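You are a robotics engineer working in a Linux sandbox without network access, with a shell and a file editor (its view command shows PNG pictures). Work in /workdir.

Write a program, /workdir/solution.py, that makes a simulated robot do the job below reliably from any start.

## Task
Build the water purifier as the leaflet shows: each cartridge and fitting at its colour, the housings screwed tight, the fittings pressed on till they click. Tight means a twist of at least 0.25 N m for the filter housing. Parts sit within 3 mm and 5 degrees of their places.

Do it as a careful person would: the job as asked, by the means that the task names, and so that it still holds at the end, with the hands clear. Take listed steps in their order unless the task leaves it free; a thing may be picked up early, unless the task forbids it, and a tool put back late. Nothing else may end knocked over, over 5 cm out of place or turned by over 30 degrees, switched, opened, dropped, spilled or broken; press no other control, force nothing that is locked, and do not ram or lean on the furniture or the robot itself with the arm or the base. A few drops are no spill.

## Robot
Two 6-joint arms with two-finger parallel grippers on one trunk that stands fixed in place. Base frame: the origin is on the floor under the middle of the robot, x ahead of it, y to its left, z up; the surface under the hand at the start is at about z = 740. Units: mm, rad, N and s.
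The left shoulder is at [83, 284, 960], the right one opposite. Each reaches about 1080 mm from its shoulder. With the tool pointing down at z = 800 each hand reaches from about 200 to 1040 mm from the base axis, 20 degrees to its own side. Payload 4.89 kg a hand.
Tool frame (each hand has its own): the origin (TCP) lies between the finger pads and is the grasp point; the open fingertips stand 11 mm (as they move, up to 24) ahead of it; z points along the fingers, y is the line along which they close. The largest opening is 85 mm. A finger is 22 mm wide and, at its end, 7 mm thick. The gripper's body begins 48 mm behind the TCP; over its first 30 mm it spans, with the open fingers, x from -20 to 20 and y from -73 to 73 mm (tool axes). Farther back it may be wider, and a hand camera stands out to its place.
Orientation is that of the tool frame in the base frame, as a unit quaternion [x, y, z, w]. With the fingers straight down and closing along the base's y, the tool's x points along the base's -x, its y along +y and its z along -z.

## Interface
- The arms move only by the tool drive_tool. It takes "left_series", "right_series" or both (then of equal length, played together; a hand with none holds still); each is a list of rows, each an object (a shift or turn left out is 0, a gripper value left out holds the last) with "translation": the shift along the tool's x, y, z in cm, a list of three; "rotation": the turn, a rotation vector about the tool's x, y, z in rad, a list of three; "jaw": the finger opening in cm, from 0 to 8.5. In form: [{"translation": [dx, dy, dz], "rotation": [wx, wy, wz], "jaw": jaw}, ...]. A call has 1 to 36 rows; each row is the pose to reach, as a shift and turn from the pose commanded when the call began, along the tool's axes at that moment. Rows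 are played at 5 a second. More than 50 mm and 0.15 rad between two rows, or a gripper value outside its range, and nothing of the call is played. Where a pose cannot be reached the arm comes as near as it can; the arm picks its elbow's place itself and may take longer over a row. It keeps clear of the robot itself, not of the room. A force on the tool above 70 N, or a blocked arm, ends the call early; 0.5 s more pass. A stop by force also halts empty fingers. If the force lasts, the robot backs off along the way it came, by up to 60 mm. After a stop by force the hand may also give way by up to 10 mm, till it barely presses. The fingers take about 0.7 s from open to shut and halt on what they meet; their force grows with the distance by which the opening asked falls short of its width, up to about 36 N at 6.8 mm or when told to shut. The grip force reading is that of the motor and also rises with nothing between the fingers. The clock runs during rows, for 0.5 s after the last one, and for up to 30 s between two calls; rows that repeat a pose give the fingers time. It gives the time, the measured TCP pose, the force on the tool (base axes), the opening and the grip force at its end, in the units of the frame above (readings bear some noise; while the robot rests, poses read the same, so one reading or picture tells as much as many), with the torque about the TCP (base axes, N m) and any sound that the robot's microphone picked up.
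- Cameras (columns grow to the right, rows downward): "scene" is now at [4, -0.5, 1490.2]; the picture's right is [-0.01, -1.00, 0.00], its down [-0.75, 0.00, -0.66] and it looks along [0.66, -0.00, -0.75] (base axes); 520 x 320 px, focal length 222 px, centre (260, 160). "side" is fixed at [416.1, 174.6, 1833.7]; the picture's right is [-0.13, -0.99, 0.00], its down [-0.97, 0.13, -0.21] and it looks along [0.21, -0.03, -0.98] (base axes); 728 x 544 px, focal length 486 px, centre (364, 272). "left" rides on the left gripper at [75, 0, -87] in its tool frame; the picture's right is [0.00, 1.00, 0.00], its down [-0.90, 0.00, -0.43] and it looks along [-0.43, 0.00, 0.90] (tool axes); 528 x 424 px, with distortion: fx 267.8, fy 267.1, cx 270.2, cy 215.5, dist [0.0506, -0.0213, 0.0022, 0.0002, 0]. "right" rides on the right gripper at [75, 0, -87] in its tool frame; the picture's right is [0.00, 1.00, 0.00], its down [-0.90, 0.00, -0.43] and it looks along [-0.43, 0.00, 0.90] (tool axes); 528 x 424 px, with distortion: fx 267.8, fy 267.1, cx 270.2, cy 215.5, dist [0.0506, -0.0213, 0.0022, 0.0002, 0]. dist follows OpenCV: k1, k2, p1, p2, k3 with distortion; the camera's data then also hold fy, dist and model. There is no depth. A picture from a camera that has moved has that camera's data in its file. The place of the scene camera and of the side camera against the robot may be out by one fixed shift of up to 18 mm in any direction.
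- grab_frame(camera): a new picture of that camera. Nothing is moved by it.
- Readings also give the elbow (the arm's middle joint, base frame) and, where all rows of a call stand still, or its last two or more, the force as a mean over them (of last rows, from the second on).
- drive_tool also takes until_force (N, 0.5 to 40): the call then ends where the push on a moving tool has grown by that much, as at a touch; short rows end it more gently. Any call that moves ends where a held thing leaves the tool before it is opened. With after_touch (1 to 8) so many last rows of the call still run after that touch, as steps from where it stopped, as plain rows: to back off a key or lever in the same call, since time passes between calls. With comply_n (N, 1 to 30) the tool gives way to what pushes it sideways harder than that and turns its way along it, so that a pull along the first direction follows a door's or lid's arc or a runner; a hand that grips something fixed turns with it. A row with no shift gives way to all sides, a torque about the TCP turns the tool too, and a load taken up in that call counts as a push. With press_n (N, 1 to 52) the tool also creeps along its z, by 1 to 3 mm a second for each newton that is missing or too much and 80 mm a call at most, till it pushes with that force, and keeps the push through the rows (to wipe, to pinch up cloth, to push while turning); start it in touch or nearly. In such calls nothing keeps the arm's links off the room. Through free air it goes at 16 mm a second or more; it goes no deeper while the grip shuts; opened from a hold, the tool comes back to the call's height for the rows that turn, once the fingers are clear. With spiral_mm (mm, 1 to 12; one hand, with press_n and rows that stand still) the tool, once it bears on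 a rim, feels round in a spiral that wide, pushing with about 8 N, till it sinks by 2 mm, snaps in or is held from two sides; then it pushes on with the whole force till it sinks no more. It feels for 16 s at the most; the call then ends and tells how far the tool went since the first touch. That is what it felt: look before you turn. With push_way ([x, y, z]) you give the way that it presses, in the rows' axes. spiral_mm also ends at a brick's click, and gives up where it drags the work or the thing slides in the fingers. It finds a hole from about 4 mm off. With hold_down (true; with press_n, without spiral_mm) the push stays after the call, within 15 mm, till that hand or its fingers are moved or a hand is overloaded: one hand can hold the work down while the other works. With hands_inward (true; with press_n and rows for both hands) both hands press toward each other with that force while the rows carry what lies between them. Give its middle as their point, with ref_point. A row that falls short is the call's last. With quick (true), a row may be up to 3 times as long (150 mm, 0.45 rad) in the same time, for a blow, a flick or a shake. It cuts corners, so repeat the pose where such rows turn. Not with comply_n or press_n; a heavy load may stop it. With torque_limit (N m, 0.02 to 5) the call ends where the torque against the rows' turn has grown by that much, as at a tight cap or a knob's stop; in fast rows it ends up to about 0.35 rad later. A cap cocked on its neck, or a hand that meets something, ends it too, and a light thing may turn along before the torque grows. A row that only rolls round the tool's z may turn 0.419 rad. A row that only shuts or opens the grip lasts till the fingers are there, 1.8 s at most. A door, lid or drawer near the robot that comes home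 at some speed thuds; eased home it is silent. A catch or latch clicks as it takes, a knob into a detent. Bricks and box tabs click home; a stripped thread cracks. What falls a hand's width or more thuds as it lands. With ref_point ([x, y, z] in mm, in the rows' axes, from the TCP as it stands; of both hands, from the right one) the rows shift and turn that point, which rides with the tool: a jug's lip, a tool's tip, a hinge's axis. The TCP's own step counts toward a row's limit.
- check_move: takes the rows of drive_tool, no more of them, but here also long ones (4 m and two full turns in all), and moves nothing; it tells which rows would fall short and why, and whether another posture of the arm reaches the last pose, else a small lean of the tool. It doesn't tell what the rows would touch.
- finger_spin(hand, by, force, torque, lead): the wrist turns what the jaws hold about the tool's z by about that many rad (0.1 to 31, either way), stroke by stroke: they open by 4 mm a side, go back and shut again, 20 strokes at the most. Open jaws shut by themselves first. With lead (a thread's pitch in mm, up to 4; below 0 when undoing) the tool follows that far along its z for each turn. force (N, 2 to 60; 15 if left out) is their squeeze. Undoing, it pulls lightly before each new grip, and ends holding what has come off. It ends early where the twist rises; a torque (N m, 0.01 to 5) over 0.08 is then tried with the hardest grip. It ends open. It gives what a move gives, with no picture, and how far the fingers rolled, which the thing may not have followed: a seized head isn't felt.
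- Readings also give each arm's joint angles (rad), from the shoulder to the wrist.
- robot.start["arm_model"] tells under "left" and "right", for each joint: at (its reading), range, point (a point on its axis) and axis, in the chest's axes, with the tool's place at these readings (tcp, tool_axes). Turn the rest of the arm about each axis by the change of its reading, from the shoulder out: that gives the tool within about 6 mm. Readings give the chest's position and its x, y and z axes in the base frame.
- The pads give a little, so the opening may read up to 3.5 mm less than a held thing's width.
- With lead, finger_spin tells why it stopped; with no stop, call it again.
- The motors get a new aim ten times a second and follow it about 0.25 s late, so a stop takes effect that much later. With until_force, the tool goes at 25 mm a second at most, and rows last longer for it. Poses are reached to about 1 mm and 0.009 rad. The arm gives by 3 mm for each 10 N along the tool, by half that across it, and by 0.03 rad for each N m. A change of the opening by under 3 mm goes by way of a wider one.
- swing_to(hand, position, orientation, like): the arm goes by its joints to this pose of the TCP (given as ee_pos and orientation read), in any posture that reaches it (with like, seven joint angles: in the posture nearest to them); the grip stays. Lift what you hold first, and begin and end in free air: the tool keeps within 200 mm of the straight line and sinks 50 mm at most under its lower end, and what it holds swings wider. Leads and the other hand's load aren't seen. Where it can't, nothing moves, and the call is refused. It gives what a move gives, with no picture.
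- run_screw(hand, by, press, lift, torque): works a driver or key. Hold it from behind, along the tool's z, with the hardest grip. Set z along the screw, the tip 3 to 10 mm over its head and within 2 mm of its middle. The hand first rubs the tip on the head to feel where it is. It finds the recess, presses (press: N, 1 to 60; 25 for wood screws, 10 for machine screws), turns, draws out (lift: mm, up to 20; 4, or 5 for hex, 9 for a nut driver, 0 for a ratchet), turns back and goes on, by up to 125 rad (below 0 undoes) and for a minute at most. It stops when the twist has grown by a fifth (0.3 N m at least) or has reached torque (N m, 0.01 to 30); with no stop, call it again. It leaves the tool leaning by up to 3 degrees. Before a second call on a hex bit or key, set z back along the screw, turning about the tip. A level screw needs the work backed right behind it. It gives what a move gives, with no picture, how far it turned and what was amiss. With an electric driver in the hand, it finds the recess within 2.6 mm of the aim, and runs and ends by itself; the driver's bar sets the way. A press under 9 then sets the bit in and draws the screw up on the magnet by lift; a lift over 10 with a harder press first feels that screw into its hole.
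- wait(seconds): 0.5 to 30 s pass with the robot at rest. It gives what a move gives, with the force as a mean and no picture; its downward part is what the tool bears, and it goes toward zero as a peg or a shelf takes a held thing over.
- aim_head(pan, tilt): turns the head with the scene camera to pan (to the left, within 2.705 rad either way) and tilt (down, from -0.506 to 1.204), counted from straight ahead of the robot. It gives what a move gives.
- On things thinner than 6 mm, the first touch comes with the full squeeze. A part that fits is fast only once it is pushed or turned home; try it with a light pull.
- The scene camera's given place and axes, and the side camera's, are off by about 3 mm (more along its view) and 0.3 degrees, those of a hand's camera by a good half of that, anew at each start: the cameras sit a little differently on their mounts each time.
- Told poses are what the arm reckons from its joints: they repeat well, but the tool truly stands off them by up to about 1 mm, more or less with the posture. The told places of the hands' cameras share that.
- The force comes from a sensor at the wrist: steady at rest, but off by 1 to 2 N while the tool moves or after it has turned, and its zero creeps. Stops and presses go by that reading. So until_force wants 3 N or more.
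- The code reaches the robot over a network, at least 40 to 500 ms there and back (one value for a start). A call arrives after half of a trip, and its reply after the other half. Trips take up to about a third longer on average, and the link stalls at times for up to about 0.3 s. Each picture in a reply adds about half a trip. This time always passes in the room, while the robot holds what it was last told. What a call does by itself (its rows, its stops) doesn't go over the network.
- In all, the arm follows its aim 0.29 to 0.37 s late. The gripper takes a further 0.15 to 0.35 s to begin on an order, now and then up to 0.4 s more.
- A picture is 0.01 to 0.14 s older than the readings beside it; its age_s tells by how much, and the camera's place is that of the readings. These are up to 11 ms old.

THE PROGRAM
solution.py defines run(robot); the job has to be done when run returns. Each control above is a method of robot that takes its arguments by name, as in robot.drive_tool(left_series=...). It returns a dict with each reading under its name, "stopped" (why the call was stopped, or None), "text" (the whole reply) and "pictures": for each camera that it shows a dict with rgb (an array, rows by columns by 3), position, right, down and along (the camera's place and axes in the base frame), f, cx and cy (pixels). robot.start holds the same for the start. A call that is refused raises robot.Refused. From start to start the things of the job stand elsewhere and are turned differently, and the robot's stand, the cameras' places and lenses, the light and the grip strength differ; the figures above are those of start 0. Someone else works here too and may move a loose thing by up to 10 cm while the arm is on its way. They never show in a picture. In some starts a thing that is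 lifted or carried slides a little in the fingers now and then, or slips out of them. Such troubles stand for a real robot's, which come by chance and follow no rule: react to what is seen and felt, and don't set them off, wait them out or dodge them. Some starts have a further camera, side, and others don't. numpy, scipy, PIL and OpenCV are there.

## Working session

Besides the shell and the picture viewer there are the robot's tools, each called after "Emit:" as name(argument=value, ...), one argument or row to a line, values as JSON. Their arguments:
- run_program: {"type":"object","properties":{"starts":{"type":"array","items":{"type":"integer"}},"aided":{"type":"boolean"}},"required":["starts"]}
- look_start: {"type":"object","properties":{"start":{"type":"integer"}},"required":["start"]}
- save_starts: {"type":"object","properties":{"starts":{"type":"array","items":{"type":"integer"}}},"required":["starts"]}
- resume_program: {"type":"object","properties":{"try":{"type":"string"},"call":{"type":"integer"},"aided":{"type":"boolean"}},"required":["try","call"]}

Start 0 reads:
t: 0.0
left_ee_pos: [658.8, 385.4, 991.1]
left_orientation: [0.0, 1.0, 0.0, 0.0]
left_ft_force: [0.0, 0.0, 0.0]
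left_wrist_torque: [0.0, 0.0, 0.0]
left_width: 85.2
left_finger_force: 0.0
left_joint angles: [-0.168, 0.279, 0.0, 1.646, 1.923, 1.571, -0.168]
left_elbow: [175.9, 433.0, 1369.1]
right_ee_pos: [529.5, -183.8, 1060.4]
right_orientation: [0.0, 1.0, -0.001, 0.001]
right_ft_force: [0.0, 0.0, 0.0]
right_wrist_torque: [0.0, 0.0, 0.0]
right_width: 85.2
right_finger_force: 0.2
right_joint angles: [0.209, 0.058, 0.0, 1.723, 1.782, 1.573, 0.208]
right_elbow: [83.1, -407.8, 1383.9]
chest position: [-0.2, -0.1, 959.6]
chest axes: [[1.0, 0.0, 0.0], [0.0, 1.0, 0.0], [0.0, 0.0, 1.0]]
head pan, tilt: [-0.005, 0.852]
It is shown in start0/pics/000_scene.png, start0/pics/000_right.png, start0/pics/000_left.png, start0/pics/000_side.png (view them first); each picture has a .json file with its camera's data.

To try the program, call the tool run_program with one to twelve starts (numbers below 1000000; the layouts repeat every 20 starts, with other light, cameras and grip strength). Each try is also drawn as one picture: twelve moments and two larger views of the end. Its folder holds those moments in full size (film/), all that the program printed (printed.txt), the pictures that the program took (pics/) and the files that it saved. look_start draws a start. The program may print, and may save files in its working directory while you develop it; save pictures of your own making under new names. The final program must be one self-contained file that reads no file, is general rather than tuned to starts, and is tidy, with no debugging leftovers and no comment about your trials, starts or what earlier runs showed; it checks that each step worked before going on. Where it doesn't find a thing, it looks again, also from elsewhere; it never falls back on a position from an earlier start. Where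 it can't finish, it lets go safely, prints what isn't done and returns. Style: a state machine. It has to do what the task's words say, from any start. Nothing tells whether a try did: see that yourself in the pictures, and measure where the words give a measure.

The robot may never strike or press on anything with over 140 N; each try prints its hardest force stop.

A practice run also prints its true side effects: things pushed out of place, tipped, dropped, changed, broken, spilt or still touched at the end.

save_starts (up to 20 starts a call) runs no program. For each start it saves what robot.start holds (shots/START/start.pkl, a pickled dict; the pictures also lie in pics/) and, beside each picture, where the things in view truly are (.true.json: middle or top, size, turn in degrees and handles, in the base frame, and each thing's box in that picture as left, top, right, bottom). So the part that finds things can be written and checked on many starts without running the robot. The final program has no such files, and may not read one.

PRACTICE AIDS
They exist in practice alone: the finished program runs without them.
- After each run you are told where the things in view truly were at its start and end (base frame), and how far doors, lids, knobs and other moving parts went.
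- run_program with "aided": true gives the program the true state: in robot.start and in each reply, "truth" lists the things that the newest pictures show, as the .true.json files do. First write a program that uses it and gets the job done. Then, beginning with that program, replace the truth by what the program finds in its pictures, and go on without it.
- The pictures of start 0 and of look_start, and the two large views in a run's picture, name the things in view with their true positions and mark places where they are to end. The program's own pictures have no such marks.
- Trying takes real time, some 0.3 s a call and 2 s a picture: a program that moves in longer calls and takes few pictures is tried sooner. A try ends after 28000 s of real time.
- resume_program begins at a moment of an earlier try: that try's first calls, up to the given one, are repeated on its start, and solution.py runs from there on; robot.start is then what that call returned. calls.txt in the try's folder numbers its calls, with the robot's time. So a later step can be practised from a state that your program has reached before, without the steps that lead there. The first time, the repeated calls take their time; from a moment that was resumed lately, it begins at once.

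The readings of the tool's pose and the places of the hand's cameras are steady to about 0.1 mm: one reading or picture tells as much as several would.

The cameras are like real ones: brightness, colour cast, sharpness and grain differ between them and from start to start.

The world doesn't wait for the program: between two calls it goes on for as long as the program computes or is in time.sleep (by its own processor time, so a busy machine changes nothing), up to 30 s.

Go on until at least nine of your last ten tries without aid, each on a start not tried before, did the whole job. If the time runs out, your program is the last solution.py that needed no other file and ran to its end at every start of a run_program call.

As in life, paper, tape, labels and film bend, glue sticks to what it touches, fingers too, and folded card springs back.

```bash
cd /workdir; ls -laR . | head -50; for f in start0/pics/*.json; do echo $f; cat $f; echo; done; nproc; free -g; python3 -c "import cv2,scipy,numpy;print(cv2.__version__,scipy.__version__,numpy.__version__)"
```

```text
.:
total 16
drwxr-xr-x  4 agent agent 4096 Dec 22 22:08 .
drwxr-xr-x 22 root  root  4096 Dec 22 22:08 ..
drwxr-xr-x  2 agent agent 4096 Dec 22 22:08 pics
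drwxr-xr-x  3 agent agent 4096 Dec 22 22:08 start0

./pics:
total 8
drwxr-xr-x 2 agent agent 4096 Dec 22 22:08 .
drwxr-xr-x 4 agent agent 4096 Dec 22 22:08 ..

./start0:
total 12
drwxr-xr-x 3 agent agent 4096 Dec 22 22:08 .
drwxr-xr-x 4 agent agent 4096 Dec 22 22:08 ..
drwxr-xr-x 2 agent agent 4096 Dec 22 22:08 pics

./start0/pics:
total 1436
drwxr-xr-x 2 agent agent   4096 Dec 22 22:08 .
drwxr-xr-x 3 agent agent   4096 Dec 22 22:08 ..
-rw-r--r-- 1 agent agent    268 Jan  1  1970 000_left.json
-rw-r--r-- 1 agent agent 283441 Jan  1  1970 000_left.png
-rw-r--r-- 1 agent agent    273 Jan  1  1970 000_right.json
-rw-r--r-- 1 agent agent 349825 Jan  1  1970 000_right.png
-rw-r--r-- 1 agent agent    190 Jan  1  1970 000_scene.json
-rw-r--r-- 1 agent agent 272699 Jan  1  1970 000_scene.png
-rw-r--r-- 1 agent agent    197 Jan  1  1970 000_side.json
-rw-r--r-- 1 agent agent 529391 Jan  1  1970 000_side.png
start0/pics/000_left.json
{"position": [583.1, 385.5, 1078.6], "right": [-0.0025, 1.0, 0.0], "down": [0.9023, 0.0023, 0.4311], "along": [0.4311, 0.0011, -0.9023], "f": 267.8, "cx": 270.2, "cy": 215.5, "fy": 267.1, "dist": [0.0506, -0.0213, 0.0022, 0.0002, 0], "model": "radial", "age_s": 0.106}
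start0/pics/000_right.json
{"position": [453.8, -183.6, 1147.2], "right": [-0.0027, 1.0, -0.0012], "down": [0.9021, 0.0029, 0.4316], "along": [0.4316, 0.0001, -0.9021], "f": 267.8, "cx": 270.2, "cy": 215.5, "fy": 267.1, "dist": [0.0506, -0.0213, 0.0022, 0.0002, 0], "model": "radial", "age_s": 0.105}
start0/pics/000_scene.json
{"position": [4.0, -0.5, 1490.2], "right": [-0.0052, -1.0, 0.0], "down": [-0.7524, 0.0039, -0.6587], "along": [0.6587, -0.0035, -0.7524], "f": 222.2, "cx": 260.0, "cy": 160.0, "age_s": 0.12}
start0/pics/000_side.json
{"position": [416.1, 174.6, 1833.7], "right": [-0.1303, -0.9915, 0.0], "down": [-0.9686, 0.1273, -0.2138], "along": [0.2119, -0.0279, -0.9769], "f": 486.0, "cx": 364.0, "cy": 272.0, "age_s": 0.105}
2
               total        used        free      shared  buff/cache   available
Mem:               3           0           3           0           0           3
Swap:              0           0           0
4.12.0 1.16.1 2.3.5
```

View /workdir/start0/pics/000_scene.png

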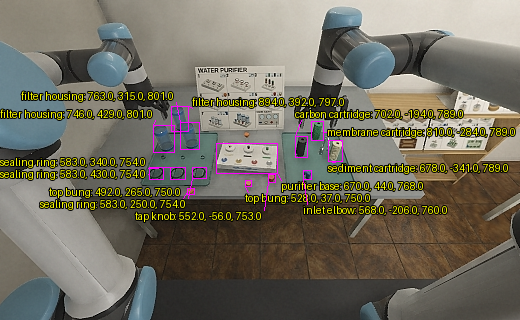

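View /workdir/start0/pics/000_side.png

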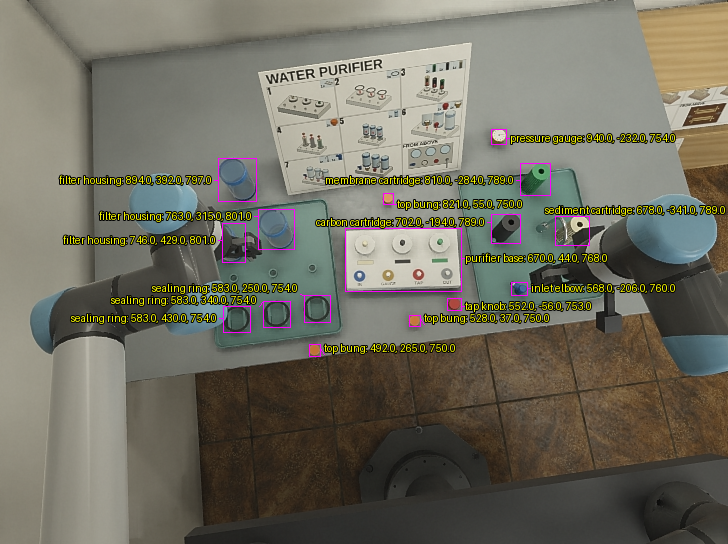

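View /workdir/start0/pics/000_right.png

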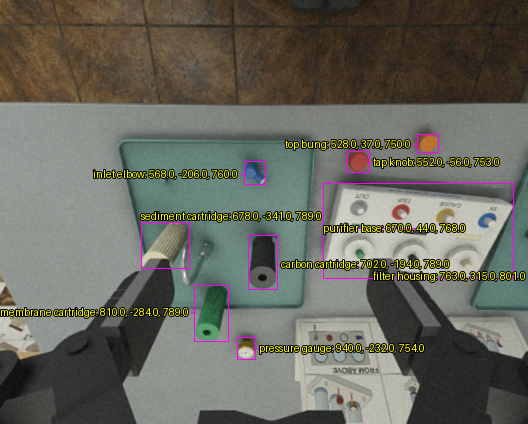

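View /workdir/start0/pics/000_left.png

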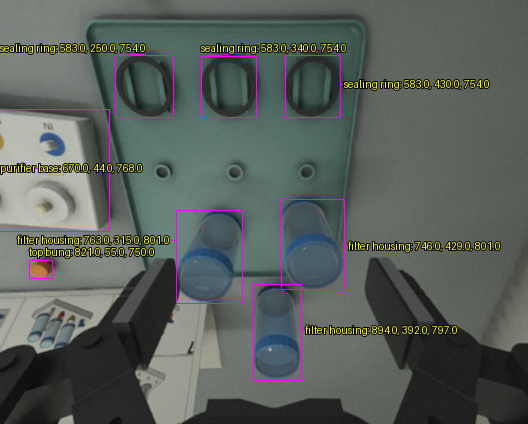

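Emit:
save_starts(
  starts=[0,1,2,3,4,5,6,7,8,9,10,11,12,13,14,15,16,17,18,19],
)

```text
shots/0: start.pkl, pics/000_scene.true.json, pics/000_right.true.json, pics/000_left.true.json, pics/000_side.true.json
shots/1: start.pkl, pics/000_scene.true.json, pics/000_right.true.json, pics/000_left.true.json, pics/000_side.true.json
shots/2: start.pkl, pics/000_scene.true.json, pics/000_right.true.json, pics/000_left.true.json, pics/000_side.true.json
shots/3: start.pkl, pics/000_scene.true.json, pics/000_right.true.json, pics/000_left.true.json, pics/000_side.true.json
shots/4: start.pkl, pics/000_scene.true.json, pics/000_right.true.json, pics/000_left.true.json, pics/000_side.true.json
shots/5: start.pkl, pics/000_scene.true.json, pics/000_right.true.json, pics/000_left.true.json, pics/000_side.true.json
shots/6: start.pkl, pics/000_scene.true.json, pics/000_right.true.json, pics/000_left.true.json, pics/000_side.true.json
shots/7: start.pkl, pics/000_scene.true.json, pics/000_right.true.json, pics/000_left.true.json, pics/000_side.true.json
shots/8: start.pkl, pics/000_scene.true.json, pics/000_right.true.json, pics/000_left.true.json, pics/000_side.true.json
shots/9: start.pkl, pics/000_scene.true.json, pics/000_right.true.json, pics/000_left.true.json, pics/000_side.true.json
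shots/10: start.pkl, pics/000_scene.true.json, pics/000_right.true.json, pics/000_left.true.json, pics/000_side.true.json
shots/11: start.pkl, pics/000_scene.true.json, pics/000_right.true.json, pics/000_left.true.json, pics/000_side.true.json
shots/12: start.pkl, pics/000_scene.true.json, pics/000_right.true.json, pics/000_left.true.json, pics/000_side.true.json
shots/13: start.pkl, pics/000_scene.true.json, pics/000_right.true.json, pics/000_left.true.json, pics/000_side.true.json
shots/14: start.pkl, pics/000_scene.true.json, pics/000_right.true.json, pics/000_left.true.json, pics/000_side.true.json
shots/15: start.pkl, pics/000_scene.true.json, pics/000_right.true.json, pics/000_left.true.json, pics/000_side.true.json
shots/16: start.pkl, pics/000_scene.true.json, pics/000_right.true.json, pics/000_left.true.json, pics/000_side.true.json
shots/17: start.pkl, pics/000_scene.true.json, pics/000_right.true.json, pics/000_left.true.json, pics/000_side.true.json
shots/18: start.pkl, pics/000_scene.true.json, pics/000_right.true.json, pics/000_left.true.json, pics/000_side.true.json
shots/19: start.pkl, pics/000_scene.true.json, pics/000_right.true.json, pics/000_left.true.json, pics/000_side.true.json
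```

```bash
cd /workdir; ls shots/0 shots/0/pics; cat shots/0/pics/000_side.true.json; echo; python3 -c "
import pickle
d=pickle.load(open('shots/0/start.pkl','rb'))
for k,v in d.items():
    if k=='pictures':
        for c,p in v.items():
            print(c,{a:(b if a!='rgb' else b.shape) for a,b in p.items()})
    else: print(k,':',v)
"; pip list 2>/dev/null
```

```text
shots/0:
pics
start.pkl

shots/0/pics:
000_left.json
000_left.png
000_left.true.json
000_right.json
000_right.png
000_right.true.json
000_scene.json
000_scene.png
000_scene.true.json
000_side.json
000_side.png
000_side.true.json
{"time_s": 0.0, "things": [{"name": "purifier base", "centre": [670.0, 44.0, 768.0], "size": [256.0, 136.0, 57.0], "yaw": -96.0, "tilt": 0, "foot_top_z": [740.0, 797.0], "box": [345, 228, 461, 291]}, {"name": "sealing ring", "centre": [583.0, 430.0, 754.0], "size": [59.0, 59.0, 3.0], "yaw": -90.0, "tilt": 0, "foot_top_z": [753.0, 756.0], "box": [223, 306, 250, 332]}, {"name": "sediment cartridge", "centre": [678.0, -341.0, 789.0], "size": [40.0, 38.0, 90.0], "yaw": -142.0, "tilt": 0, "foot_top_z": [744.0, 834.0], "box": [555, 216, 589, 245]}, {"name": "top bung", "centre": [492.0, 265.0, 750.0], "size": [24.0, 24.0, 20.0], "yaw": -3.0, "tilt": 0, "foot_top_z": [740.0, 760.0], "box": [309, 344, 320, 356]}, {"name": "sealing ring", "centre": [583.0, 340.0, 754.0], "size": [59.0, 59.0, 3.0], "yaw": -90.0, "tilt": 0, "foot_top_z": [753.0, 756.0], "box": [263, 301, 290, 327]}, {"name": "carbon cartridge", "centre": [702.0, -194.0, 789.0], "size": [40.0, 38.0, 90.0], "yaw": -66.0, "tilt": 0, "foot_top_z": [744.0, 834.0], "box": [491, 214, 520, 243]}, {"name": "top bung", "centre": [528.0, 37.0, 750.0], "size": [24.0, 24.0, 20.0], "yaw": -106.0, "tilt": 0, "foot_top_z": [740.0, 760.0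], "box": [409, 315, 420, 326]}, {"name": "sealing ring", "centre": [583.0, 250.0, 754.0], "size": [59.0, 59.0, 3.0], "yaw": -90.0, "tilt": 0, "foot_top_z": [753.0, 756.0], "box": [304, 295, 330, 322]}, {"name": "membrane cartridge", "centre": [810.0, -284.0, 789.0], "size": [40.0, 38.0, 90.0], "yaw": 77.0, "tilt": 0, "foot_top_z": [744.0, 834.0], "box": [520, 163, 550, 195]}, {"name": "top bung", "centre": [821.0, 55.0, 750.0], "size": [24.0, 24.0, 20.0], "yaw": 159.0, "tilt": 0, "foot_top_z": [740.0, 760.0], "box": [383, 193, 393, 204]}, {"name": "filter housing", "centre": [746.0, 429.0, 801.0], "size": [58.0, 58.0, 115.0], "yaw": 162.0, "tilt": 0, "foot_top_z": [744.0, 859.0], "box": [222, 223, 245, 262]}, {"name": "filter housing", "centre": [894.0, 392.0, 797.0], "size": [58.0, 58.0, 115.0], "yaw": -177.0, "tilt": 0, "foot_top_z": [740.0, 855.0], "box": [218, 158, 256, 201]}, {"name": "filter housing", "centre": [763.0, 315.0, 801.0], "size": [58.0, 58.0, 115.0], "yaw": 135.0, "tilt": 0, "foot_top_z": [744.0, 859.0], "box": [258, 209, 294, 249]}, {"name": "inlet elbow", "centre": [568.0, -206.0, 760.0], "size": [32.0, 19.0, 33.0], "yaw": -131.0, "tilt": 0, "foot_top_z": [744.0, 777.0], "box": [511, 282, 527, 295]}, {"name": "pressure gauge", "centre": [940.0, -232.0, 754.0], "size": [35.0, 35.0, 29.0], "yaw": 48.0, "tilt": 0, "foot_top_z": [740.0, 769.0], "box": [491, 129, 506, 144]}, {"name": "tap knob", "centre": [552.0, -56.0, 753.0], "size": [28.0, 28.0, 27.0], "yaw": 41.0, "tilt": 0, "foot_top_z": [740.0, 767.0], "box": [447, 298, 461, 310]}]}
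stopped : None
text : t: 0.0
left_ee_pos: [658.8, 385.4, 991.1]
left_orientation: [0.0, 1.0, 0.0, 0.0]
left_ft_force: [0.0, 0.0, 0.0]
left_wrist_torque: [0.0, 0.0, 0.0]
left_width: 85.2
left_finger_force: 0.0
left_joint angles: [-0.168, 0.279, 0.0, 1.646, 1.923, 1.571, -0.168]
left_elbow: [175.9, 433.0, 1369.1]
right_ee_pos: [529.5, -183.8, 1060.4]
right_orientation: [0.0, 1.0, -0.001, 0.001]
right_ft_force: [0.0, 0.0, 0.0]
right_wrist_torque: [0.0, 0.0, 0.0]
right_width: 85.2
right_finger_force: 0.2
right_joint angles: [0.209, 0.058, 0.0, 1.723, 1.782, 1.573, 0.208]
right_elbow: [83.1, -407.8, 1383.9]
chest position: [-0.2, -0.1, 959.6]
chest axes: [[1.0, 0.0, 0.0], [0.0, 1.0, 0.0], [0.0, 0.0, 1.0]]
head pan, tilt: [-0.005, 0.852]
t : 0.0
left_ee_pos : [658.8, 385.4, 991.1]
left_orientation : [0.0, 1.0, 0.0, 0.0]
left_ft_force : [0.0, 0.0, 0.0]
left_wrist_torque : [0.0, 0.0, 0.0]
left_width : 85.2
left_finger_force : 0.0
left_joint angles : [-0.168, 0.279, 0.0, 1.646, 1.923, 1.571, -0.168]
left_elbow : [175.9, 433.0, 1369.1]
right_ee_pos : [529.5, -183.8, 1060.4]
right_orientation : [0.0, 1.0, -0.001, 0.001]
right_ft_force : [0.0, 0.0, 0.0]
right_wrist_torque : [0.0, 0.0, 0.0]
right_width : 85.2
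right_finger_force : 0.2
right_joint angles : [0.209, 0.058, 0.0, 1.723, 1.782, 1.573, 0.208]
right_elbow : [83.1, -407.8, 1383.9]
chest position : [-0.2, -0.1, 959.6]
chest axes : [[1.0, 0.0, 0.0], [0.0, 1.0, 0.0], [0.0, 0.0, 1.0]]
head pan, tilt : [-0.005, 0.852]
scene {'position': array([ 4.0000e+00, -5.0000e-01,  1.4902e+03]), 'right': array([-0.0052, -1.    ,  0.    ]), 'down': array([-0.7524,  0.0039, -0.6587]), 'along': array([ 0.6587, -0.0035, -0.7524]), 'f': 222.2, 'cx': 260.0, 'cy': 160.0, 'age_s': 0.12, 'rgb': (320, 520, 3)}
right {'position': array([ 453.8, -183.6, 1147.2]), 'right': array([-0.0027,  1.    , -0.0012]), 'down': array([0.9021, 0.0029, 0.4316]), 'along': array([ 4.316e-01,  1.000e-04, -9.021e-01]), 'f': 267.8, 'cx': 270.2, 'cy': 215.5, 'fy': 267.1, 'dist': array([ 0.0506, -0.0213,  0.0022,  0.0002,  0.    ]), 'model': 'radial', 'age_s': 0.105, 'rgb': (424, 528, 3)}
left {'position': array([ 583.1,  385.5, 1078.6]), 'right': array([-0.0025,  1.    ,  0.    ]), 'down': array([0.9023, 0.0023, 0.4311]), 'along': array([ 0.4311,  0.0011, -0.9023]), 'f': 267.8, 'cx': 270.2, 'cy': 215.5, 'fy': 267.1, 'dist': array([ 0.0506, -0.0213,  0.0022,  0.0002,  0.    ]), 'model': 'radial', 'age_s': 0.106, 'rgb': (424, 528, 3)}
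side {'position': array([ 416.1,  174.6, 1833.7]), 'right': array([-0.1303, -0.9915,  0.    ]), 'down': array([-0.9686,  0.1273, -0.2138]), 'along': array([ 0.2119, -0.0279, -0.9769]), 'f': 486.0, 'cx': 364.0, 'cy': 272.0, 'age_s': 0.105, 'rgb': (544, 728, 3)}
arm_model : {'left': {'at': [-0.16738, 0.27838, 0.0, 1.6455, 1.92405, 1.57097, -0.16703], 'range': [[-2.96706, 2.96706], [-1.65806, 1.95477], [0.0, 0.0], [0.03491, 2.86234], [-1.15192, 4.76475], [-2.96706, 2.96706], [-3.05433, 3.05433]], 'point': [[60.0, 420.0, 0.0], [83.0, 283.9, 0.0], [83.0, 283.9, 0.0], [176.3, 432.6, 408.6], [539.0, 493.8, 273.1], [560.2, 368.6, 273.1], [658.8, 385.3, 173.1]], 'axis': [[0.0, 0.0, -1.0], [-0.1666, 0.986, 0.0], [0.0, 0.0, 0.0], [-0.1666, 0.986, 0.0], [0.1666, -0.986, 0.0], [0.986, 0.1666, 0.0002], [-0.0002, -0.0003, 1.0]], 'slides': [False, False, False, False, False, False, False], 'tcp': [658.8, 385.3, 31.1], 'tool_axes': [[-1.0, -0.0004, -0.0002], [-0.0004, 1.0, 0.0003], [0.0002, 0.0003, -1.0]]}, 'right': {'at': [0.20892, 0.05794, 0.0, 1.72299, 1.78163, 1.57202, 0.20822], 'range': [[-2.96706, 2.96706], [-1.65806, 1.95477], [0.0, 0.0], [0.03491, 2.86234], [-1.15192, 4.76475], [-2.96706, 2.96706], [-3.05433, 3.05433]], 'point': [[60.0, -420.0, 0.0], [31.4, -285.0, 0.0], [31.4, -285.0, 0.0], [82.6, -408.0, 424.3], [457.7, -328.5, 342.5], [431.3, -204.3, 342.5], [529.3, -183.7, 242.6]], 'axis': [[0.0, 0.0, 1.0], [-0.2074, 0.9783, 0.0], [0.0, 0.0, 0.0], [-0.2074, 0.9783, 0.0], [0.2074, -0.9783, 0.0], [-0.9783, -0.2074, -0.0007], [0.0009, -0.001, -1.0]], 'slides': [False, False, False, False, False, False, False], 'tcp': [529.4, -183.8, 100.5], 'tool_axes': [[-1.0, -0.0007, -0.0009], [-0.0007, 1.0, -0.001], [0.0009, -0.001, -1.0]]}}
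```

```bash
cd /workdir; mkdir -p dev; cat > dev/truth.py <<'E'
import json,glob,pickle
def things(s):
    out=[]
    for f in glob.glob(f'/workdir/shots/{s}/pics/*.true.json'):
        for t in json.load(open(f))['things']:
            if not any(o['name']==t['name'] and o['centre']==t['centre'] for o in out): out.append(t)
    return sorted(out,key=lambda t:t['name'])
if __name__=='__main__':
  for s in range(20):
    d=pickle.load(open(f'/workdir/shots/{s}/start.pkl','rb'))
    print('==',s,list(d['pictures']),d['left_ee_pos'],d['right_ee_pos'],d['chest position'],d['head pan, tilt'])
    print('; '.join(f"{t['name'].split()[0][:4]}{t['name'].split()[1][:4]} {[int(x) for x in t['centre']]} {int(t['yaw'])}"+(f" T{t['tilt']}" if t['tilt'] else '') for t in things(s)))
E
python3 dev/truth.py; python3 -c "
import sys; sys.path.insert(0,'dev')
from truth import *
S={}
for s in range(20):
  for t in things(s): S.setdefault(t['name'],set()).add((tuple(t['size']),tuple(sorted(t.keys()))))
for k,v in S.items(): print(k,v)
"
```

```text
== 0 ['scene', 'right', 'left', 'side'] [658.8, 385.4, 991.1] [529.5, -183.8, 1060.4] [-0.2, -0.1, 959.6] [-0.005, 0.852]
carbcart [702, -194, 789] -66; filthous [746, 429, 801] 162; filthous [894, 392, 797] -177; filthous [763, 315, 801] 135; inleelbo [568, -206, 760] -131; membcart [810, -284, 789] 77; presgaug [940, -232, 754] 48; puribase [670, 44, 768] -96; sealring [583, 430, 754] -90; sealring [583, 340, 754] -90; sealring [583, 250, 754] -90; sedicart [678, -341, 789] -142; tapknob [552, -56, 753] 41; topbung [492, 265, 750] -3; topbung [528, 37, 750] -106; topbung [821, 55, 750] 159
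== 1 ['scene', 'right', 'left', 'side'] [658.5, 436.7, 1019.6] [616.9, -129.2, 1043.1] [-0.2, 0.0, 960.1] [0.08, 0.857]
carbcart [692, -182, 789] 29; filthous [867, 474, 797] -161; filthous [696, 393, 801] 38; filthous [752, 287, 801] 33; inleelbo [470, -258, 756] 154; membcart [766, -262, 789] -56; presgaug [590, -227, 758] -118; puribase [633, 41, 768] -100; sealring [533, 430, 754] -90; sealring [533, 340, 754] -90; sealring [533, 250, 754] -90; sedicart [708, -460, 785] 165; tapknob [487, -53, 753] -145 T180; topbung [737, 211, 754] 31; topbung [483, 154, 750] -90; topbung [632, 569, 750] 48
== 2 ['scene', 'right', 'left', 'side'] [533.5, 170.8, 1061.9] [506.5, -240.1, 1091.7] [-0.0, 0.0, 960.0] [-0.122, 0.792]
carbcart [766, -372, 789] -164; filthous [775, 312, 797] 27; filthous [809, 151, 801] 15; filthous [795, 41, 801] -53; inleelbo [645, -421, 760] 149; membcart [1008, -433, 785] 122; presgaug [582, -136, 754] -59; puribase [763, -160, 768] -90; sealring [633, 230, 754] -90; sealring [633, 140, 754] -90; sealring [633, 50, 754] -90; sedicart [818, -533, 789] 89; tapknob [562, -360, 753] 51; topbung [587, 316, 750] 65; topbung [899, -22, 750] 171; topbung [666, -217, 750] 124
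== 3 ['scene', 'right', 'left', 'side'] [570.2, 352.0, 1020.5] [533.2, -173.0, 1087.2] [0.0, -0.0, 959.9] [-0.044, 0.834]
carbcart [786, -349, 789] -127; filthous [794, 300, 801] 40; filthous [670, 147, 801] 115; filthous [785, 84, 801] -22; inleelbo [531, -453, 760] 48; membcart [755, -487, 789] 32; presgaug [606, -21, 754] -179; puribase [738, -106, 768] -87; sealring [586, 277, 754] -89; sealring [588, 187, 754] -89; sealring [589, 97, 754] -89; sedicart [909, -483, 785] 38; tapknob [594, -209, 753] 86; topbung [486, 57, 750] -30; topbung [676, 303, 754] -167; topbung [511, 229, 750] 27
== 4 ['scene', 'right', 'left', 'side'] [526.4, 527.6, 1055.5] [468.9, 67.8, 1058.3] [-0.0, 0.2, 960.1] [0.037, 0.908]
carbcart [561, -139, 789] -56; filthous [754, 405, 797] -177; filthous [530, 387, 801] -10; filthous [524, 297, 801] -163; inleelbo [401, -267, 760] 108; membcart [795, -264, 785] -42; presgaug [396, -453, 754] -55; puribase [540, 65, 768] -20; sealring [433, 430, 754] -90; sealring [433, 340, 754] -90; sealring [433, 250, 754] -90; sedicart [535, -327, 789] -115; tapknob [363, 126, 753] 8; topbung [347, 178, 750] -44; topbung [524, 522, 750] 155; topbung [560, 462, 754] 141
== 5 ['scene', 'right', 'left', 'side'] [626.3, 422.0, 1069.1] [555.5, -216.0, 1043.0] [0.0, 0.0, 960.0] [-0.073, 0.918]
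carbcart [568, -231, 789] -108; filthous [791, 371, 797] -148; filthous [662, 318, 801] 144; filthous [659, 193, 801] -34; inleelbo [677, -211, 760] 47; membcart [644, -277, 789] 51; presgaug [759, -413, 755] -85 T65; puribase [566, -45, 768] 0; sealring [483, 380, 754] -90; sealring [483, 290, 754] -90; sealring [483, 200, 754] -90; sedicart [536, -408, 789] -101; tapknob [421, -328, 757] -57; topbung [401, 239, 750] -29; topbung [398, 313, 750] -145; topbung [569, 88, 750] 107
== 6 ['scene', 'right', 'left', 'side'] [575.8, 237.7, 1089.2] [679.4, -222.1, 1012.8] [-0.0, 0.0, 960.1] [-0.281, 0.728]
carbcart [807, -328, 789] -170; filthous [745, 377, 797] -148; filthous [749, 166, 801] 128; filthous [1019, 173, 797] -95; inleelbo [683, -611, 756] 155; membcart [926, -399, 785] 31; presgaug [562, -493, 754] 41; puribase [716, -128, 768] -2; sealring [618, 253, 754] -92; sealring [614, 163, 754] -92; sealring [610, 73, 754] -92; sedicart [772, -644, 785] -120; tapknob [548, -437, 753] 30; topbung [670, 186, 754] 174; topbung [822, 96, 754] 105; topbung [736, 289, 754] 174
== 7 ['scene', 'right', 'left', 'side'] [654.6, 322.6, 1016.5] [629.8, -313.3, 1082.4] [0.1, -0.1, 960.2] [-0.091, 0.86]
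carbcart [677, -368, 789] 92; filthous [664, 230, 801] 88; filthous [855, 138, 797] -33; filthous [675, 86, 801] -176; inleelbo [529, -583, 756] -137; membcart [709, -439, 789] -65; presgaug [435, -433, 758] -114; puribase [588, -110, 768] 116; sealring [483, 280, 754] -90; sealring [483, 190, 754] -90; sealring [483, 100, 754] -90; sedicart [650, -465, 789] -178; tapknob [672, -606, 753] -101; topbung [506, 375, 750] 60; topbung [398, 188, 752] -86 T90; topbung [548, 65, 754] 38
== 8 ['scene', 'right', 'left', 'side'] [625.0, 203.8, 1063.9] [616.6, -245.7, 1034.7] [0.1, -0.1, 960.1] [-0.099, 0.817]
carbcart [755, -438, 789] 27; filthous [1005, 211, 797] 148; filthous [806, 183, 801] 85; filthous [774, 41, 801] -76; inleelbo [552, -246, 756] -55; membcart [984, -476, 785] 153; presgaug [776, -339, 758] -132; puribase [736, -176, 768] -17; sealring [633, 230, 754] -90; sealring [633, 140, 754] -90; sealring [633, 50, 754] -90; sedicart [902, -664, 785] 88; tapknob [696, -580, 757] -120; topbung [550, 73, 750] 130; topbung [641, 337, 750] -121; topbung [740, 326, 750] -133
== 9 ['scene', 'right', 'left', 'side'] [540.5, 433.0, 1007.4] [558.0, -57.6, 1029.7] [-0.1, 0.3, 960.1] [0.042, 0.829]
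carbcart [760, -223, 789] 172; filthous [713, 378, 801] 144; filthous [720, 276, 801] 145; filthous [791, 178, 801] 28; inleelbo [587, -211, 760] -63; membcart [737, -383, 789] -4; presgaug [508, -395, 754] 104; puribase [629, -3, 768] 175; sealring [563, 357, 754] -87; sealring [568, 267, 754] -87; sealring [572, 177, 754] -87; sedicart [934, -499, 785] -89; tapknob [607, -110, 753] 91; topbung [866, 354, 750] -111; topbung [671, 519, 750] -107; topbung [674, 145, 754] 139
== 10 ['scene', 'right', 'left', 'side'] [468.4, 308.5, 998.7] [543.7, -134.5, 1085.3] [-0.1, -0.0, 960.2] [-0.208, 0.852]
carbcart [818, -383, 785] -98; filthous [875, 251, 797] -113; filthous [746, 214, 801] -59; filthous [757, 94, 801] -74; inleelbo [450, -178, 756] -87; membcart [713, -531, 789] -62; presgaug [551, -603, 758] -137; puribase [632, -141, 768] -163; sealring [536, 223, 754] -89; sealring [537, 133, 754] -89; sealring [537, 43, 754] -89; sedicart [879, -577, 785] -34; tapknob [562, -293, 753] -145; topbung [691, 347, 750] -20; topbung [545, 335, 750] -131; topbung [459, 157, 750] -102
== 11 ['scene', 'right', 'left', 'side'] [548.6, 443.3, 1065.7] [615.2, -76.8, 998.7] [-0.1, -0.1, 959.9] [0.154, 0.908]
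carbcart [665, -166, 789] 149; filthous [704, 446, 801] 174; filthous [589, 382, 801] -130; filthous [637, 265, 801] -144; inleelbo [548, -205, 760] 172; membcart [794, -220, 785] 69; presgaug [723, -144, 758] -94; puribase [599, 47, 768] 4; sealring [483, 430, 754] -90; sealring [483, 340, 754] -90; sealring [483, 250, 754] -90; sedicart [825, -359, 785] 89; tapknob [399, -181, 753] 62; topbung [767, 427, 750] 121; topbung [455, 514, 750] -6; topbung [640, 182, 750] 150
== 12 ['scene', 'right', 'left', 'side'] [682.3, 357.2, 1019.8] [663.8, -175.3, 1006.0] [0.1, -0.1, 959.9] [-0.056, 0.777]
carbcart [778, -252, 789] 102; filthous [761, 341, 801] 43; filthous [703, 256, 801] 171; filthous [832, 183, 801] -72; inleelbo [733, -467, 760] -71; membcart [856, -340, 789] 123; presgaug [633, -231, 758] -170; puribase [793, -67, 768] -84; sealring [610, 329, 754] -85; sealring [617, 240, 754] -85; sealring [625, 151, 754] -85; sedicart [795, -456, 789] 123; tapknob [578, -122, 753] 23; topbung [630, 3, 750] 113; topbung [641, 52, 750] 108; topbung [830, 391, 754] -131
== 13 ['scene', 'right', 'left', 'side'] [649.7, 234.8, 1073.3] [605.1, -246.4, 1026.7] [0.1, -0.2, 960.0] [-0.208, 0.941]
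carbcart [586, -314, 789] 162; filthous [577, 267, 801] -112; filthous [643, 116, 801] -169; filthous [554, 83, 801] 105; inleelbo [701, -397, 756] 88; membcart [588, -501, 789] -108; presgaug [493, -604, 754] -90; puribase [563, -173, 768] -175; sealring [416, 264, 754] -89; sealring [418, 174, 754] -89; sealring [420, 84, 754] -89; sedicart [577, -601, 785] 4; tapknob [366, -311, 757] 76; topbung [595, 392, 750] 166; topbung [665, 245, 754] 69; topbung [446, -44, 750] -20
== 14 ['scene', 'right', 'left', 'side'] [502.9, 443.8, 990.0] [555.6, -72.6, 1064.9] [0.0, 0.1, 960.0] [0.105, 0.946]
carbcart [632, -261, 789] 39; filthous [585, 449, 801] 142; filthous [633, 340, 801] -90; filthous [633, 250, 801] -90; inleelbo [368, -231, 756] 171; membcart [597, -362, 789] -128; presgaug [413, -7, 754] 20; puribase [549, 45, 768] -96; sealring [433, 430, 754] -90; sealring [433, 340, 754] -90; sealring [433, 250, 754] -90; sedicart [769, -410, 785] 176; tapknob [399, -66, 753] 117; topbung [710, 364, 750] -92; topbung [348, 461, 752] -95 T90; topbung [364, 287, 751] -47 T9
== 15 ['scene', 'right', 'left', 'side'] [520.6, 210.1, 1002.8] [603.3, -235.0, 1049.6] [-0.0, -0.2, 959.9] [-0.023, 0.89]
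carbcart [590, -283, 789] 129; filthous [553, 466, 797] 16; filthous [627, 235, 801] -91; filthous [595, 151, 801] 27; inleelbo [382, -159, 756] 35; membcart [656, -362, 789] 44; presgaug [419, -370, 758] -107; puribase [518, -65, 768] -94; sealring [429, 328, 754] -91; sealring [427, 238, 754] -91; sealring [426, 148, 754] -91; sedicart [782, -494, 785] -148; tapknob [514, -549, 753] -22; topbung [545, 275, 754] -127; topbung [673, 52, 750] 18; topbung [785, 195, 750] 124
== 16 ['scene', 'right', 'left', 'side'] [604.5, 350.1, 1003.3] [543.8, -136.1, 1004.9] [0.1, 0.0, 960.2] [-0.012, 0.93]
carbcart [654, -205, 789] 178; filthous [642, 346, 801] 112; filthous [617, 263, 801] -93; filthous [557, 186, 801] 86; inleelbo [525, -394, 760] -2; membcart [654, -339, 789] -39; presgaug [442, -193, 758] -58; puribase [507, -11, 768] -17; sealring [423, 364, 754] -93; sealring [418, 275, 754] -93; sealring [412, 185, 754] -93; sedicart [620, -509, 785] 159; tapknob [580, -250, 757] 22; topbung [716, 303, 750] 42; topbung [472, 157, 754] -51; topbung [637, 497, 750] 95
== 17 ['scene', 'right', 'left', 'side'] [574.6, 151.3, 1082.0] [590.8, -321.7, 1091.3] [0.0, -0.0, 960.0] [-0.305, 0.916]
carbcart [647, -355, 789] 83; filthous [582, 179, 801] -127; filthous [711, 132, 801] -123; filthous [665, 39, 801] 45; inleelbo [476, -246, 756] -131; membcart [665, -455, 789] -176; presgaug [443, -456, 758] -52; puribase [637, -162, 768] -98; sealring [483, 230, 754] -90; sealring [483, 140, 754] -90; sealring [483, 50, 754] -90; sedicart [528, -568, 789] -42; tapknob [448, -152, 753] 61; topbung [580, 271, 754] -86; topbung [413, -47, 750] -180; topbung [467, -94, 750] -38
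== 18 ['scene', 'right', 'left', 'side'] [522.0, 389.6, 1066.8] [595.7, -196.2, 1042.4] [-0.0, -0.0, 959.9] [0.023, 0.864]
carbcart [733, -143, 785] 151; filthous [672, 505, 797] -59; filthous [857, 370, 797] -63; filthous [792, 272, 797] 100; inleelbo [672, -400, 760] 33; membcart [643, -269, 789] 138; presgaug [663, -449, 758] 173; puribase [592, 8, 768] 170; sealring [481, 374, 754] -90; sealring [482, 284, 754] -90; sealring [482, 194, 754] -90; sedicart [482, -289, 789] 82; tapknob [744, -403, 753] 24; topbung [599, 395, 754] -73; topbung [623, 161, 754] -154; topbung [397, 251, 752] -91 T90
== 19 ['scene', 'right', 'left', 'side'] [579.4, 255.4, 1051.1] [656.6, -361.4, 1095.5] [0.1, -0.0, 959.9] [-0.059, 0.784]
carbcart [845, -302, 789] -4; filthous [945, 283, 797] 58; filthous [749, 186, 801] -156; filthous [833, 150, 801] -90; inleelbo [720, -565, 756] 152; membcart [810, -363, 789] 93; presgaug [845, -446, 758] -22; puribase [837, -67, 768] -88; sealring [633, 330, 754] -90; sealring [633, 240, 754] -90; sealring [633, 150, 754] -90; sedicart [941, -536, 785] -120; tapknob [778, -582, 753] 166; topbung [585, 18, 750] -72; topbung [959, 201, 750] -9; topbung [617, -90, 750] -44
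carbon cartridge {((40.0, 38.0, 90.0), ('centre', 'foot_top_z', 'name', 'size', 'tilt', 'yaw')), ((40.0, 38.0, 90.0), ('box', 'centre', 'foot_top_z', 'name', 'size', 'tilt', 'yaw'))}
filter housing {((58.0, 58.0, 115.0), ('box', 'centre', 'foot_top_z', 'name', 'size', 'tilt', 'yaw')), ((58.0, 58.0, 115.0), ('centre', 'foot_top_z', 'name', 'size', 'tilt', 'yaw'))}
inlet elbow {((32.0, 19.0, 33.0), ('centre', 'foot_top_z', 'name', 'size', 'tilt', 'yaw')), ((32.0, 19.0, 33.0), ('box', 'centre', 'foot_top_z', 'name', 'size', 'tilt', 'yaw'))}
membrane cartridge {((40.0, 38.0, 90.0), ('centre', 'foot_top_z', 'name', 'size', 'tilt', 'yaw')), ((40.0, 38.0, 90.0), ('box', 'centre', 'foot_top_z', 'name', 'size', 'tilt', 'yaw'))}
pressure gauge {((35.0, 35.0, 29.0), ('centre', 'foot_top_z', 'name', 'size', 'tilt', 'yaw')), ((35.0, 35.0, 29.0), ('box', 'centre', 'foot_top_z', 'name', 'size', 'tilt', 'yaw'))}
purifier base {((256.0, 136.0, 57.0), ('box', 'centre', 'foot_top_z', 'name', 'size', 'tilt', 'yaw'))}
sealing ring {((59.0, 59.0, 3.0), ('box', 'centre', 'foot_top_z', 'name', 'size', 'tilt', 'yaw'))}
sediment cartridge {((40.0, 38.0, 90.0), ('centre', 'foot_top_z', 'name', 'size', 'tilt', 'yaw')), ((40.0, 38.0, 90.0), ('box', 'centre', 'foot_top_z', 'name', 'size', 'tilt', 'yaw'))}
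tap knob {((28.0, 28.0, 27.0), ('box', 'centre', 'foot_top_z', 'name', 'size', 'tilt', 'yaw'))}
top bung {((24.0, 24.0, 20.0), ('box', 'centre', 'foot_top_z', 'name', 'size', 'tilt', 'yaw')), ((24.0, 24.0, 20.0), ('centre', 'foot_top_z', 'name', 'size', 'tilt', 'yaw'))}
```

```bash
cd /workdir; python3 -c "
import cv2,numpy as np
for k in range(2):
    ims=[cv2.imread(f'shots/{s}/pics/000_side.png') for s in range(k*6,k*6+6)]
    print([i.shape for i in ims])
    ims=[cv2.resize(i,(728,544)) for i in ims]
    cv2.imwrite(f'pics/side{k}.png',np.vstack([np.hstack(ims[:3]),np.hstack(ims[3:])]))
"; pip list 2>/dev/null | head -30; python3 -V
```

```text
[(544, 728, 3), (544, 728, 3), (544, 728, 3), (544, 728, 3), (544, 728, 3), (544, 728, 3)]
[(544, 728, 3), (544, 728, 3), (544, 728, 3), (544, 728, 3), (544, 728, 3), (544, 728, 3)]
Python 3.13.15
```

View /workdir/pics/side0.png

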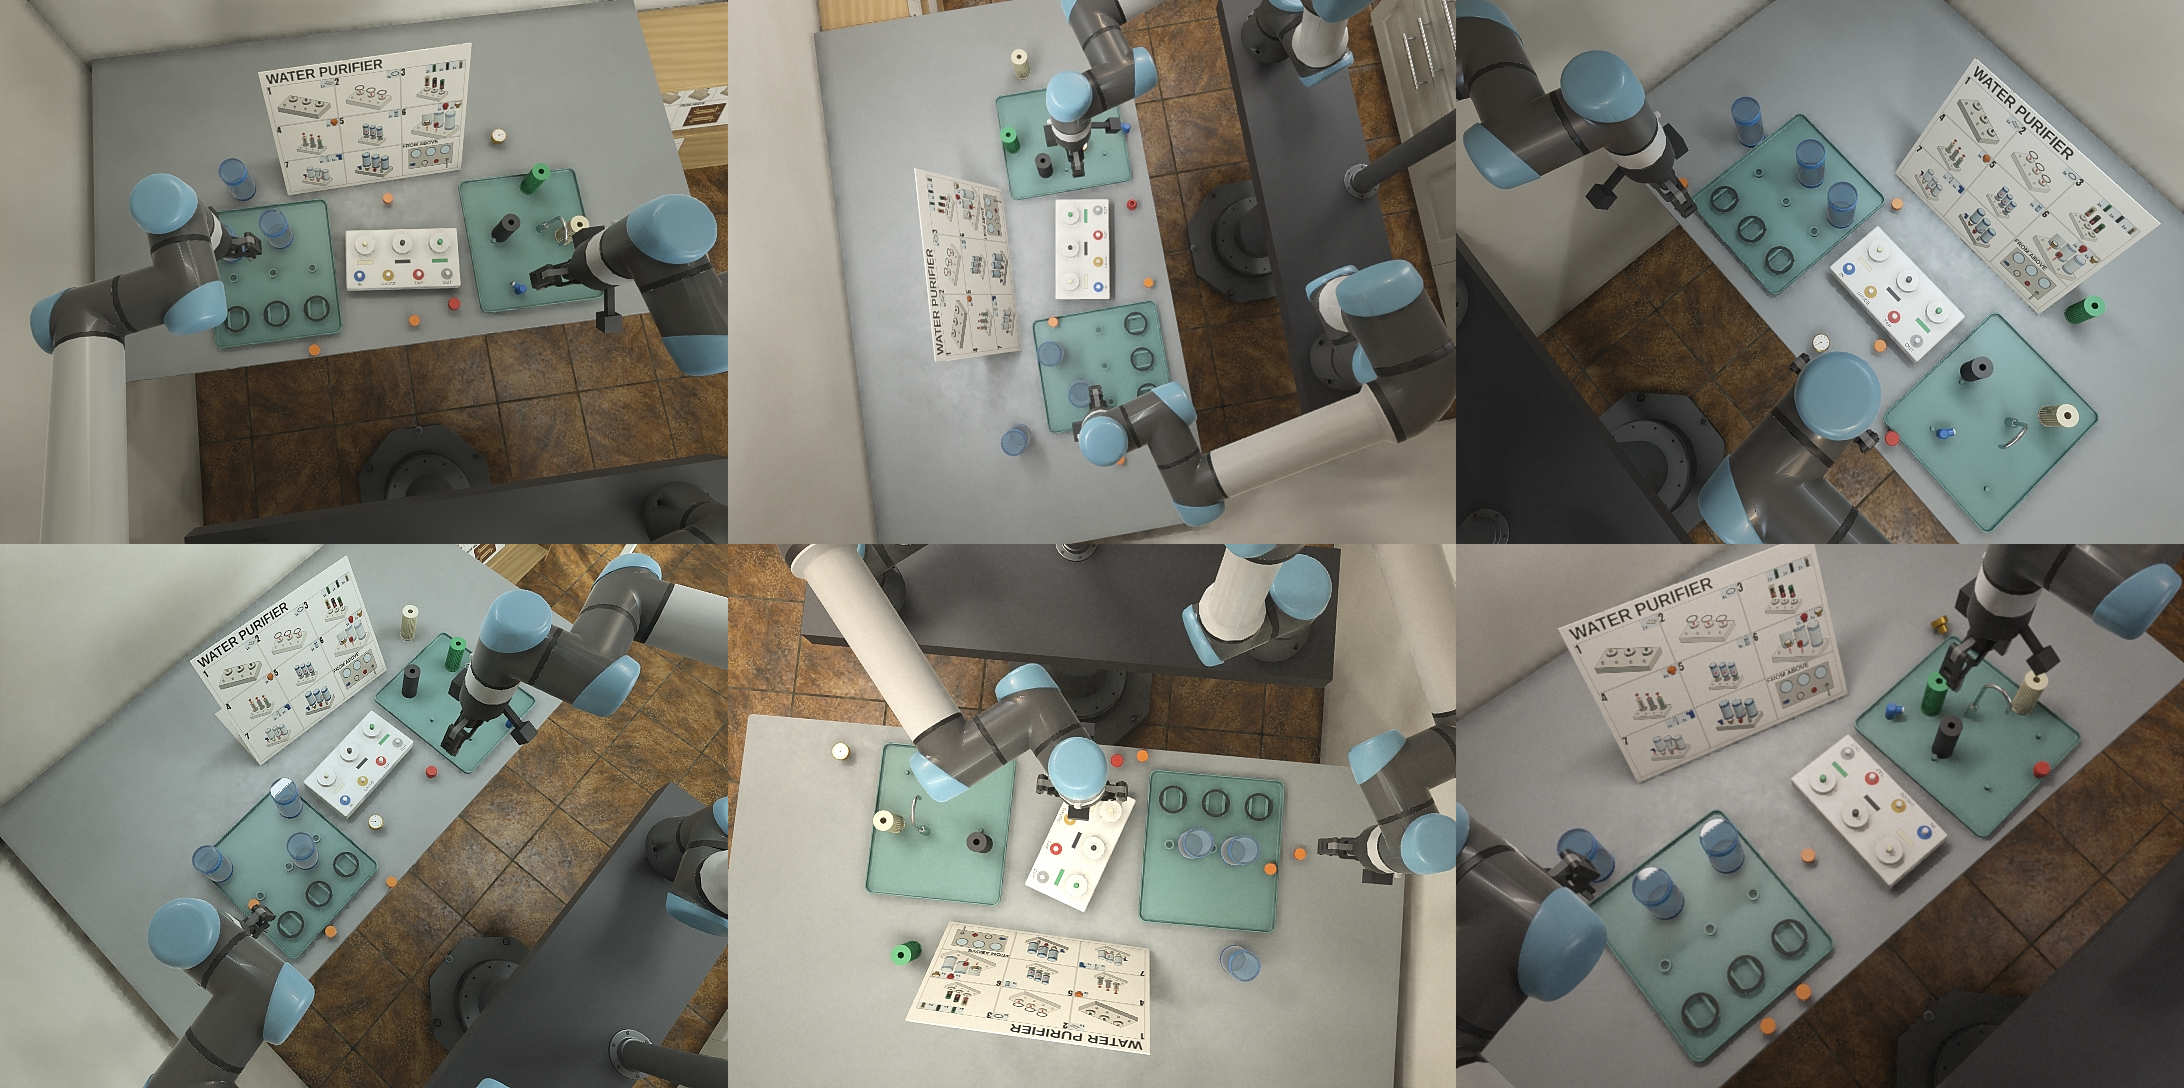

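```bash
cd /workdir; cat > dev/geo.py <<'E'
import numpy as np, pickle, cv2
def ray(c,u,v):
    if 'dist' in c:
        K=np.array([[c['f'],0,c['cx']],[0,c.get('fy',c['f']),c['cy']],[0,0,1]])
        x,y=cv2.undistortPoints(np.array([[[u,v]]],float),K,np.array(c['dist'],float))[0,0]
    else: x,y=(u-c['cx'])/c['f'],(v-c['cy'])/c['f']
    d=x*np.array(c['right'])+y*np.array(c['down'])+np.array(c['along'])
    return np.array(c['position']),d/np.linalg.norm(d)
def tri(rs):
    A=sum(np.eye(3)-np.outer(d,d) for o,d in rs); b=sum((np.eye(3)-np.outer(d,d))@o for o,d in rs)
    return np.linalg.solve(A,b)
def onz(c,u,v,z):
    o,d=ray(c,u,v); return o+d*(z-o[2])/d[2]
E
python3 -c "
import sys; sys.path.insert(0,'dev')
from geo import *
P=pickle.load(open('shots/0/start.pkl','rb'))['pictures']
for a,b in [((289,194),(201,130)),((461,168),(283,129)),((259,72),(195,67)),((472,43),(284,66))]:
    print(tri([ray(P['side'],*a),ray(P['scene'],*b)]))
"; grep -l -i spout shots/*/pics/*.json | head; cat shots/0/pics/000_right.true.json
```

```text
[866.1945325  295.86124558 739.0477747 ]
[ 881.67140977 -124.63107117  730.76739571]
[1020.55145313  300.24427994  992.9749736 ]
[1029.07869816 -120.1152063   993.23279914]
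{"time_s": 0.0, "things": [{"name": "purifier base", "centre": [670.0, 44.0, 768.0], "size": [256.0, 136.0, 57.0], "yaw": -96.0, "tilt": 0, "foot_top_z": [740.0, 797.0], "box": [323, 183, 513, 278]}, {"name": "sealing ring", "centre": [583.0, 430.0, 754.0], "size": [59.0, 59.0, 3.0], "yaw": -90.0, "tilt": 0, "foot_top_z": [753.0, 756.0]}, {"name": "sediment cartridge", "centre": [678.0, -341.0, 789.0], "size": [40.0, 38.0, 90.0], "yaw": -142.0, "tilt": 0, "foot_top_z": [744.0, 834.0], "box": [141, 222, 189, 268]}, {"name": "top bung", "centre": [492.0, 265.0, 750.0], "size": [24.0, 24.0, 20.0], "yaw": -3.0, "tilt": 0, "foot_top_z": [740.0, 760.0]}, {"name": "sealing ring", "centre": [583.0, 340.0, 754.0], "size": [59.0, 59.0, 3.0], "yaw": -90.0, "tilt": 0, "foot_top_z": [753.0, 756.0]}, {"name": "carbon cartridge", "centre": [702.0, -194.0, 789.0], "size": [40.0, 38.0, 90.0], "yaw": -66.0, "tilt": 0, "foot_top_z": [744.0, 834.0], "box": [248, 235, 277, 289]}, {"name": "top bung", "centre": [528.0, 37.0, 750.0], "size": [24.0, 24.0, 20.0], "yaw": -106.0, "tilt": 0, "foot_top_z": [740.0, 760.0], "box": [417, 134, 438, 152]}, {"name": "sealing ring", "centre": [583.0, 250.0, 754.0], "size": [59.0, 59.0, 3.0], "yaw": -90.0, "tilt": 0, "foot_top_z": [753.0, 756.0]}, {"name": "membrane cartridge", "centre": [810.0, -284.0, 789.0], "size": [40.0, 38.0, 90.0], "yaw": 77.0, "tilt": 0, "foot_top_z": [744.0, 834.0], "box": [194, 285, 228, 341]}, {"name": "top bung", "centre": [821.0, 55.0, 750.0], "size": [24.0, 24.0, 20.0], "yaw": 159.0, "tilt": 0, "foot_top_z": [740.0, 760.0]}, {"name": "filter housing", "centre": [746.0, 429.0, 801.0], "size": [58.0, 58.0, 115.0], "yaw": 162.0, "tilt": 0, "foot_top_z": [744.0, 859.0]}, {"name": "filter housing", "centre": [894.0, 392.0, 797.0],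 "size": [58.0, 58.0, 115.0], "yaw": -177.0, "tilt": 0, "foot_top_z": [740.0, 855.0]}, {"name": "filter housing", "centre": [763.0, 315.0, 801.0], "size": [58.0, 58.0, 115.0], "yaw": 135.0, "tilt": 0, "foot_top_z": [744.0, 859.0], "box": [531, 265, 543, 292]}, {"name": "inlet elbow", "centre": [568.0, -206.0, 760.0], "size": [32.0, 19.0, 33.0], "yaw": -131.0, "tilt": 0, "foot_top_z": [744.0, 777.0], "box": [244, 161, 265, 184]}, {"name": "pressure gauge", "centre": [940.0, -232.0, 754.0], "size": [35.0, 35.0, 29.0], "yaw": 48.0, "tilt": 0, "foot_top_z": [740.0, 769.0], "box": [237, 337, 255, 359]}, {"name": "tap knob", "centre": [552.0, -56.0, 753.0], "size": [28.0, 28.0, 27.0], "yaw": 41.0, "tilt": 0, "foot_top_z": [740.0, 767.0], "box": [347, 151, 369, 172]}]}
```

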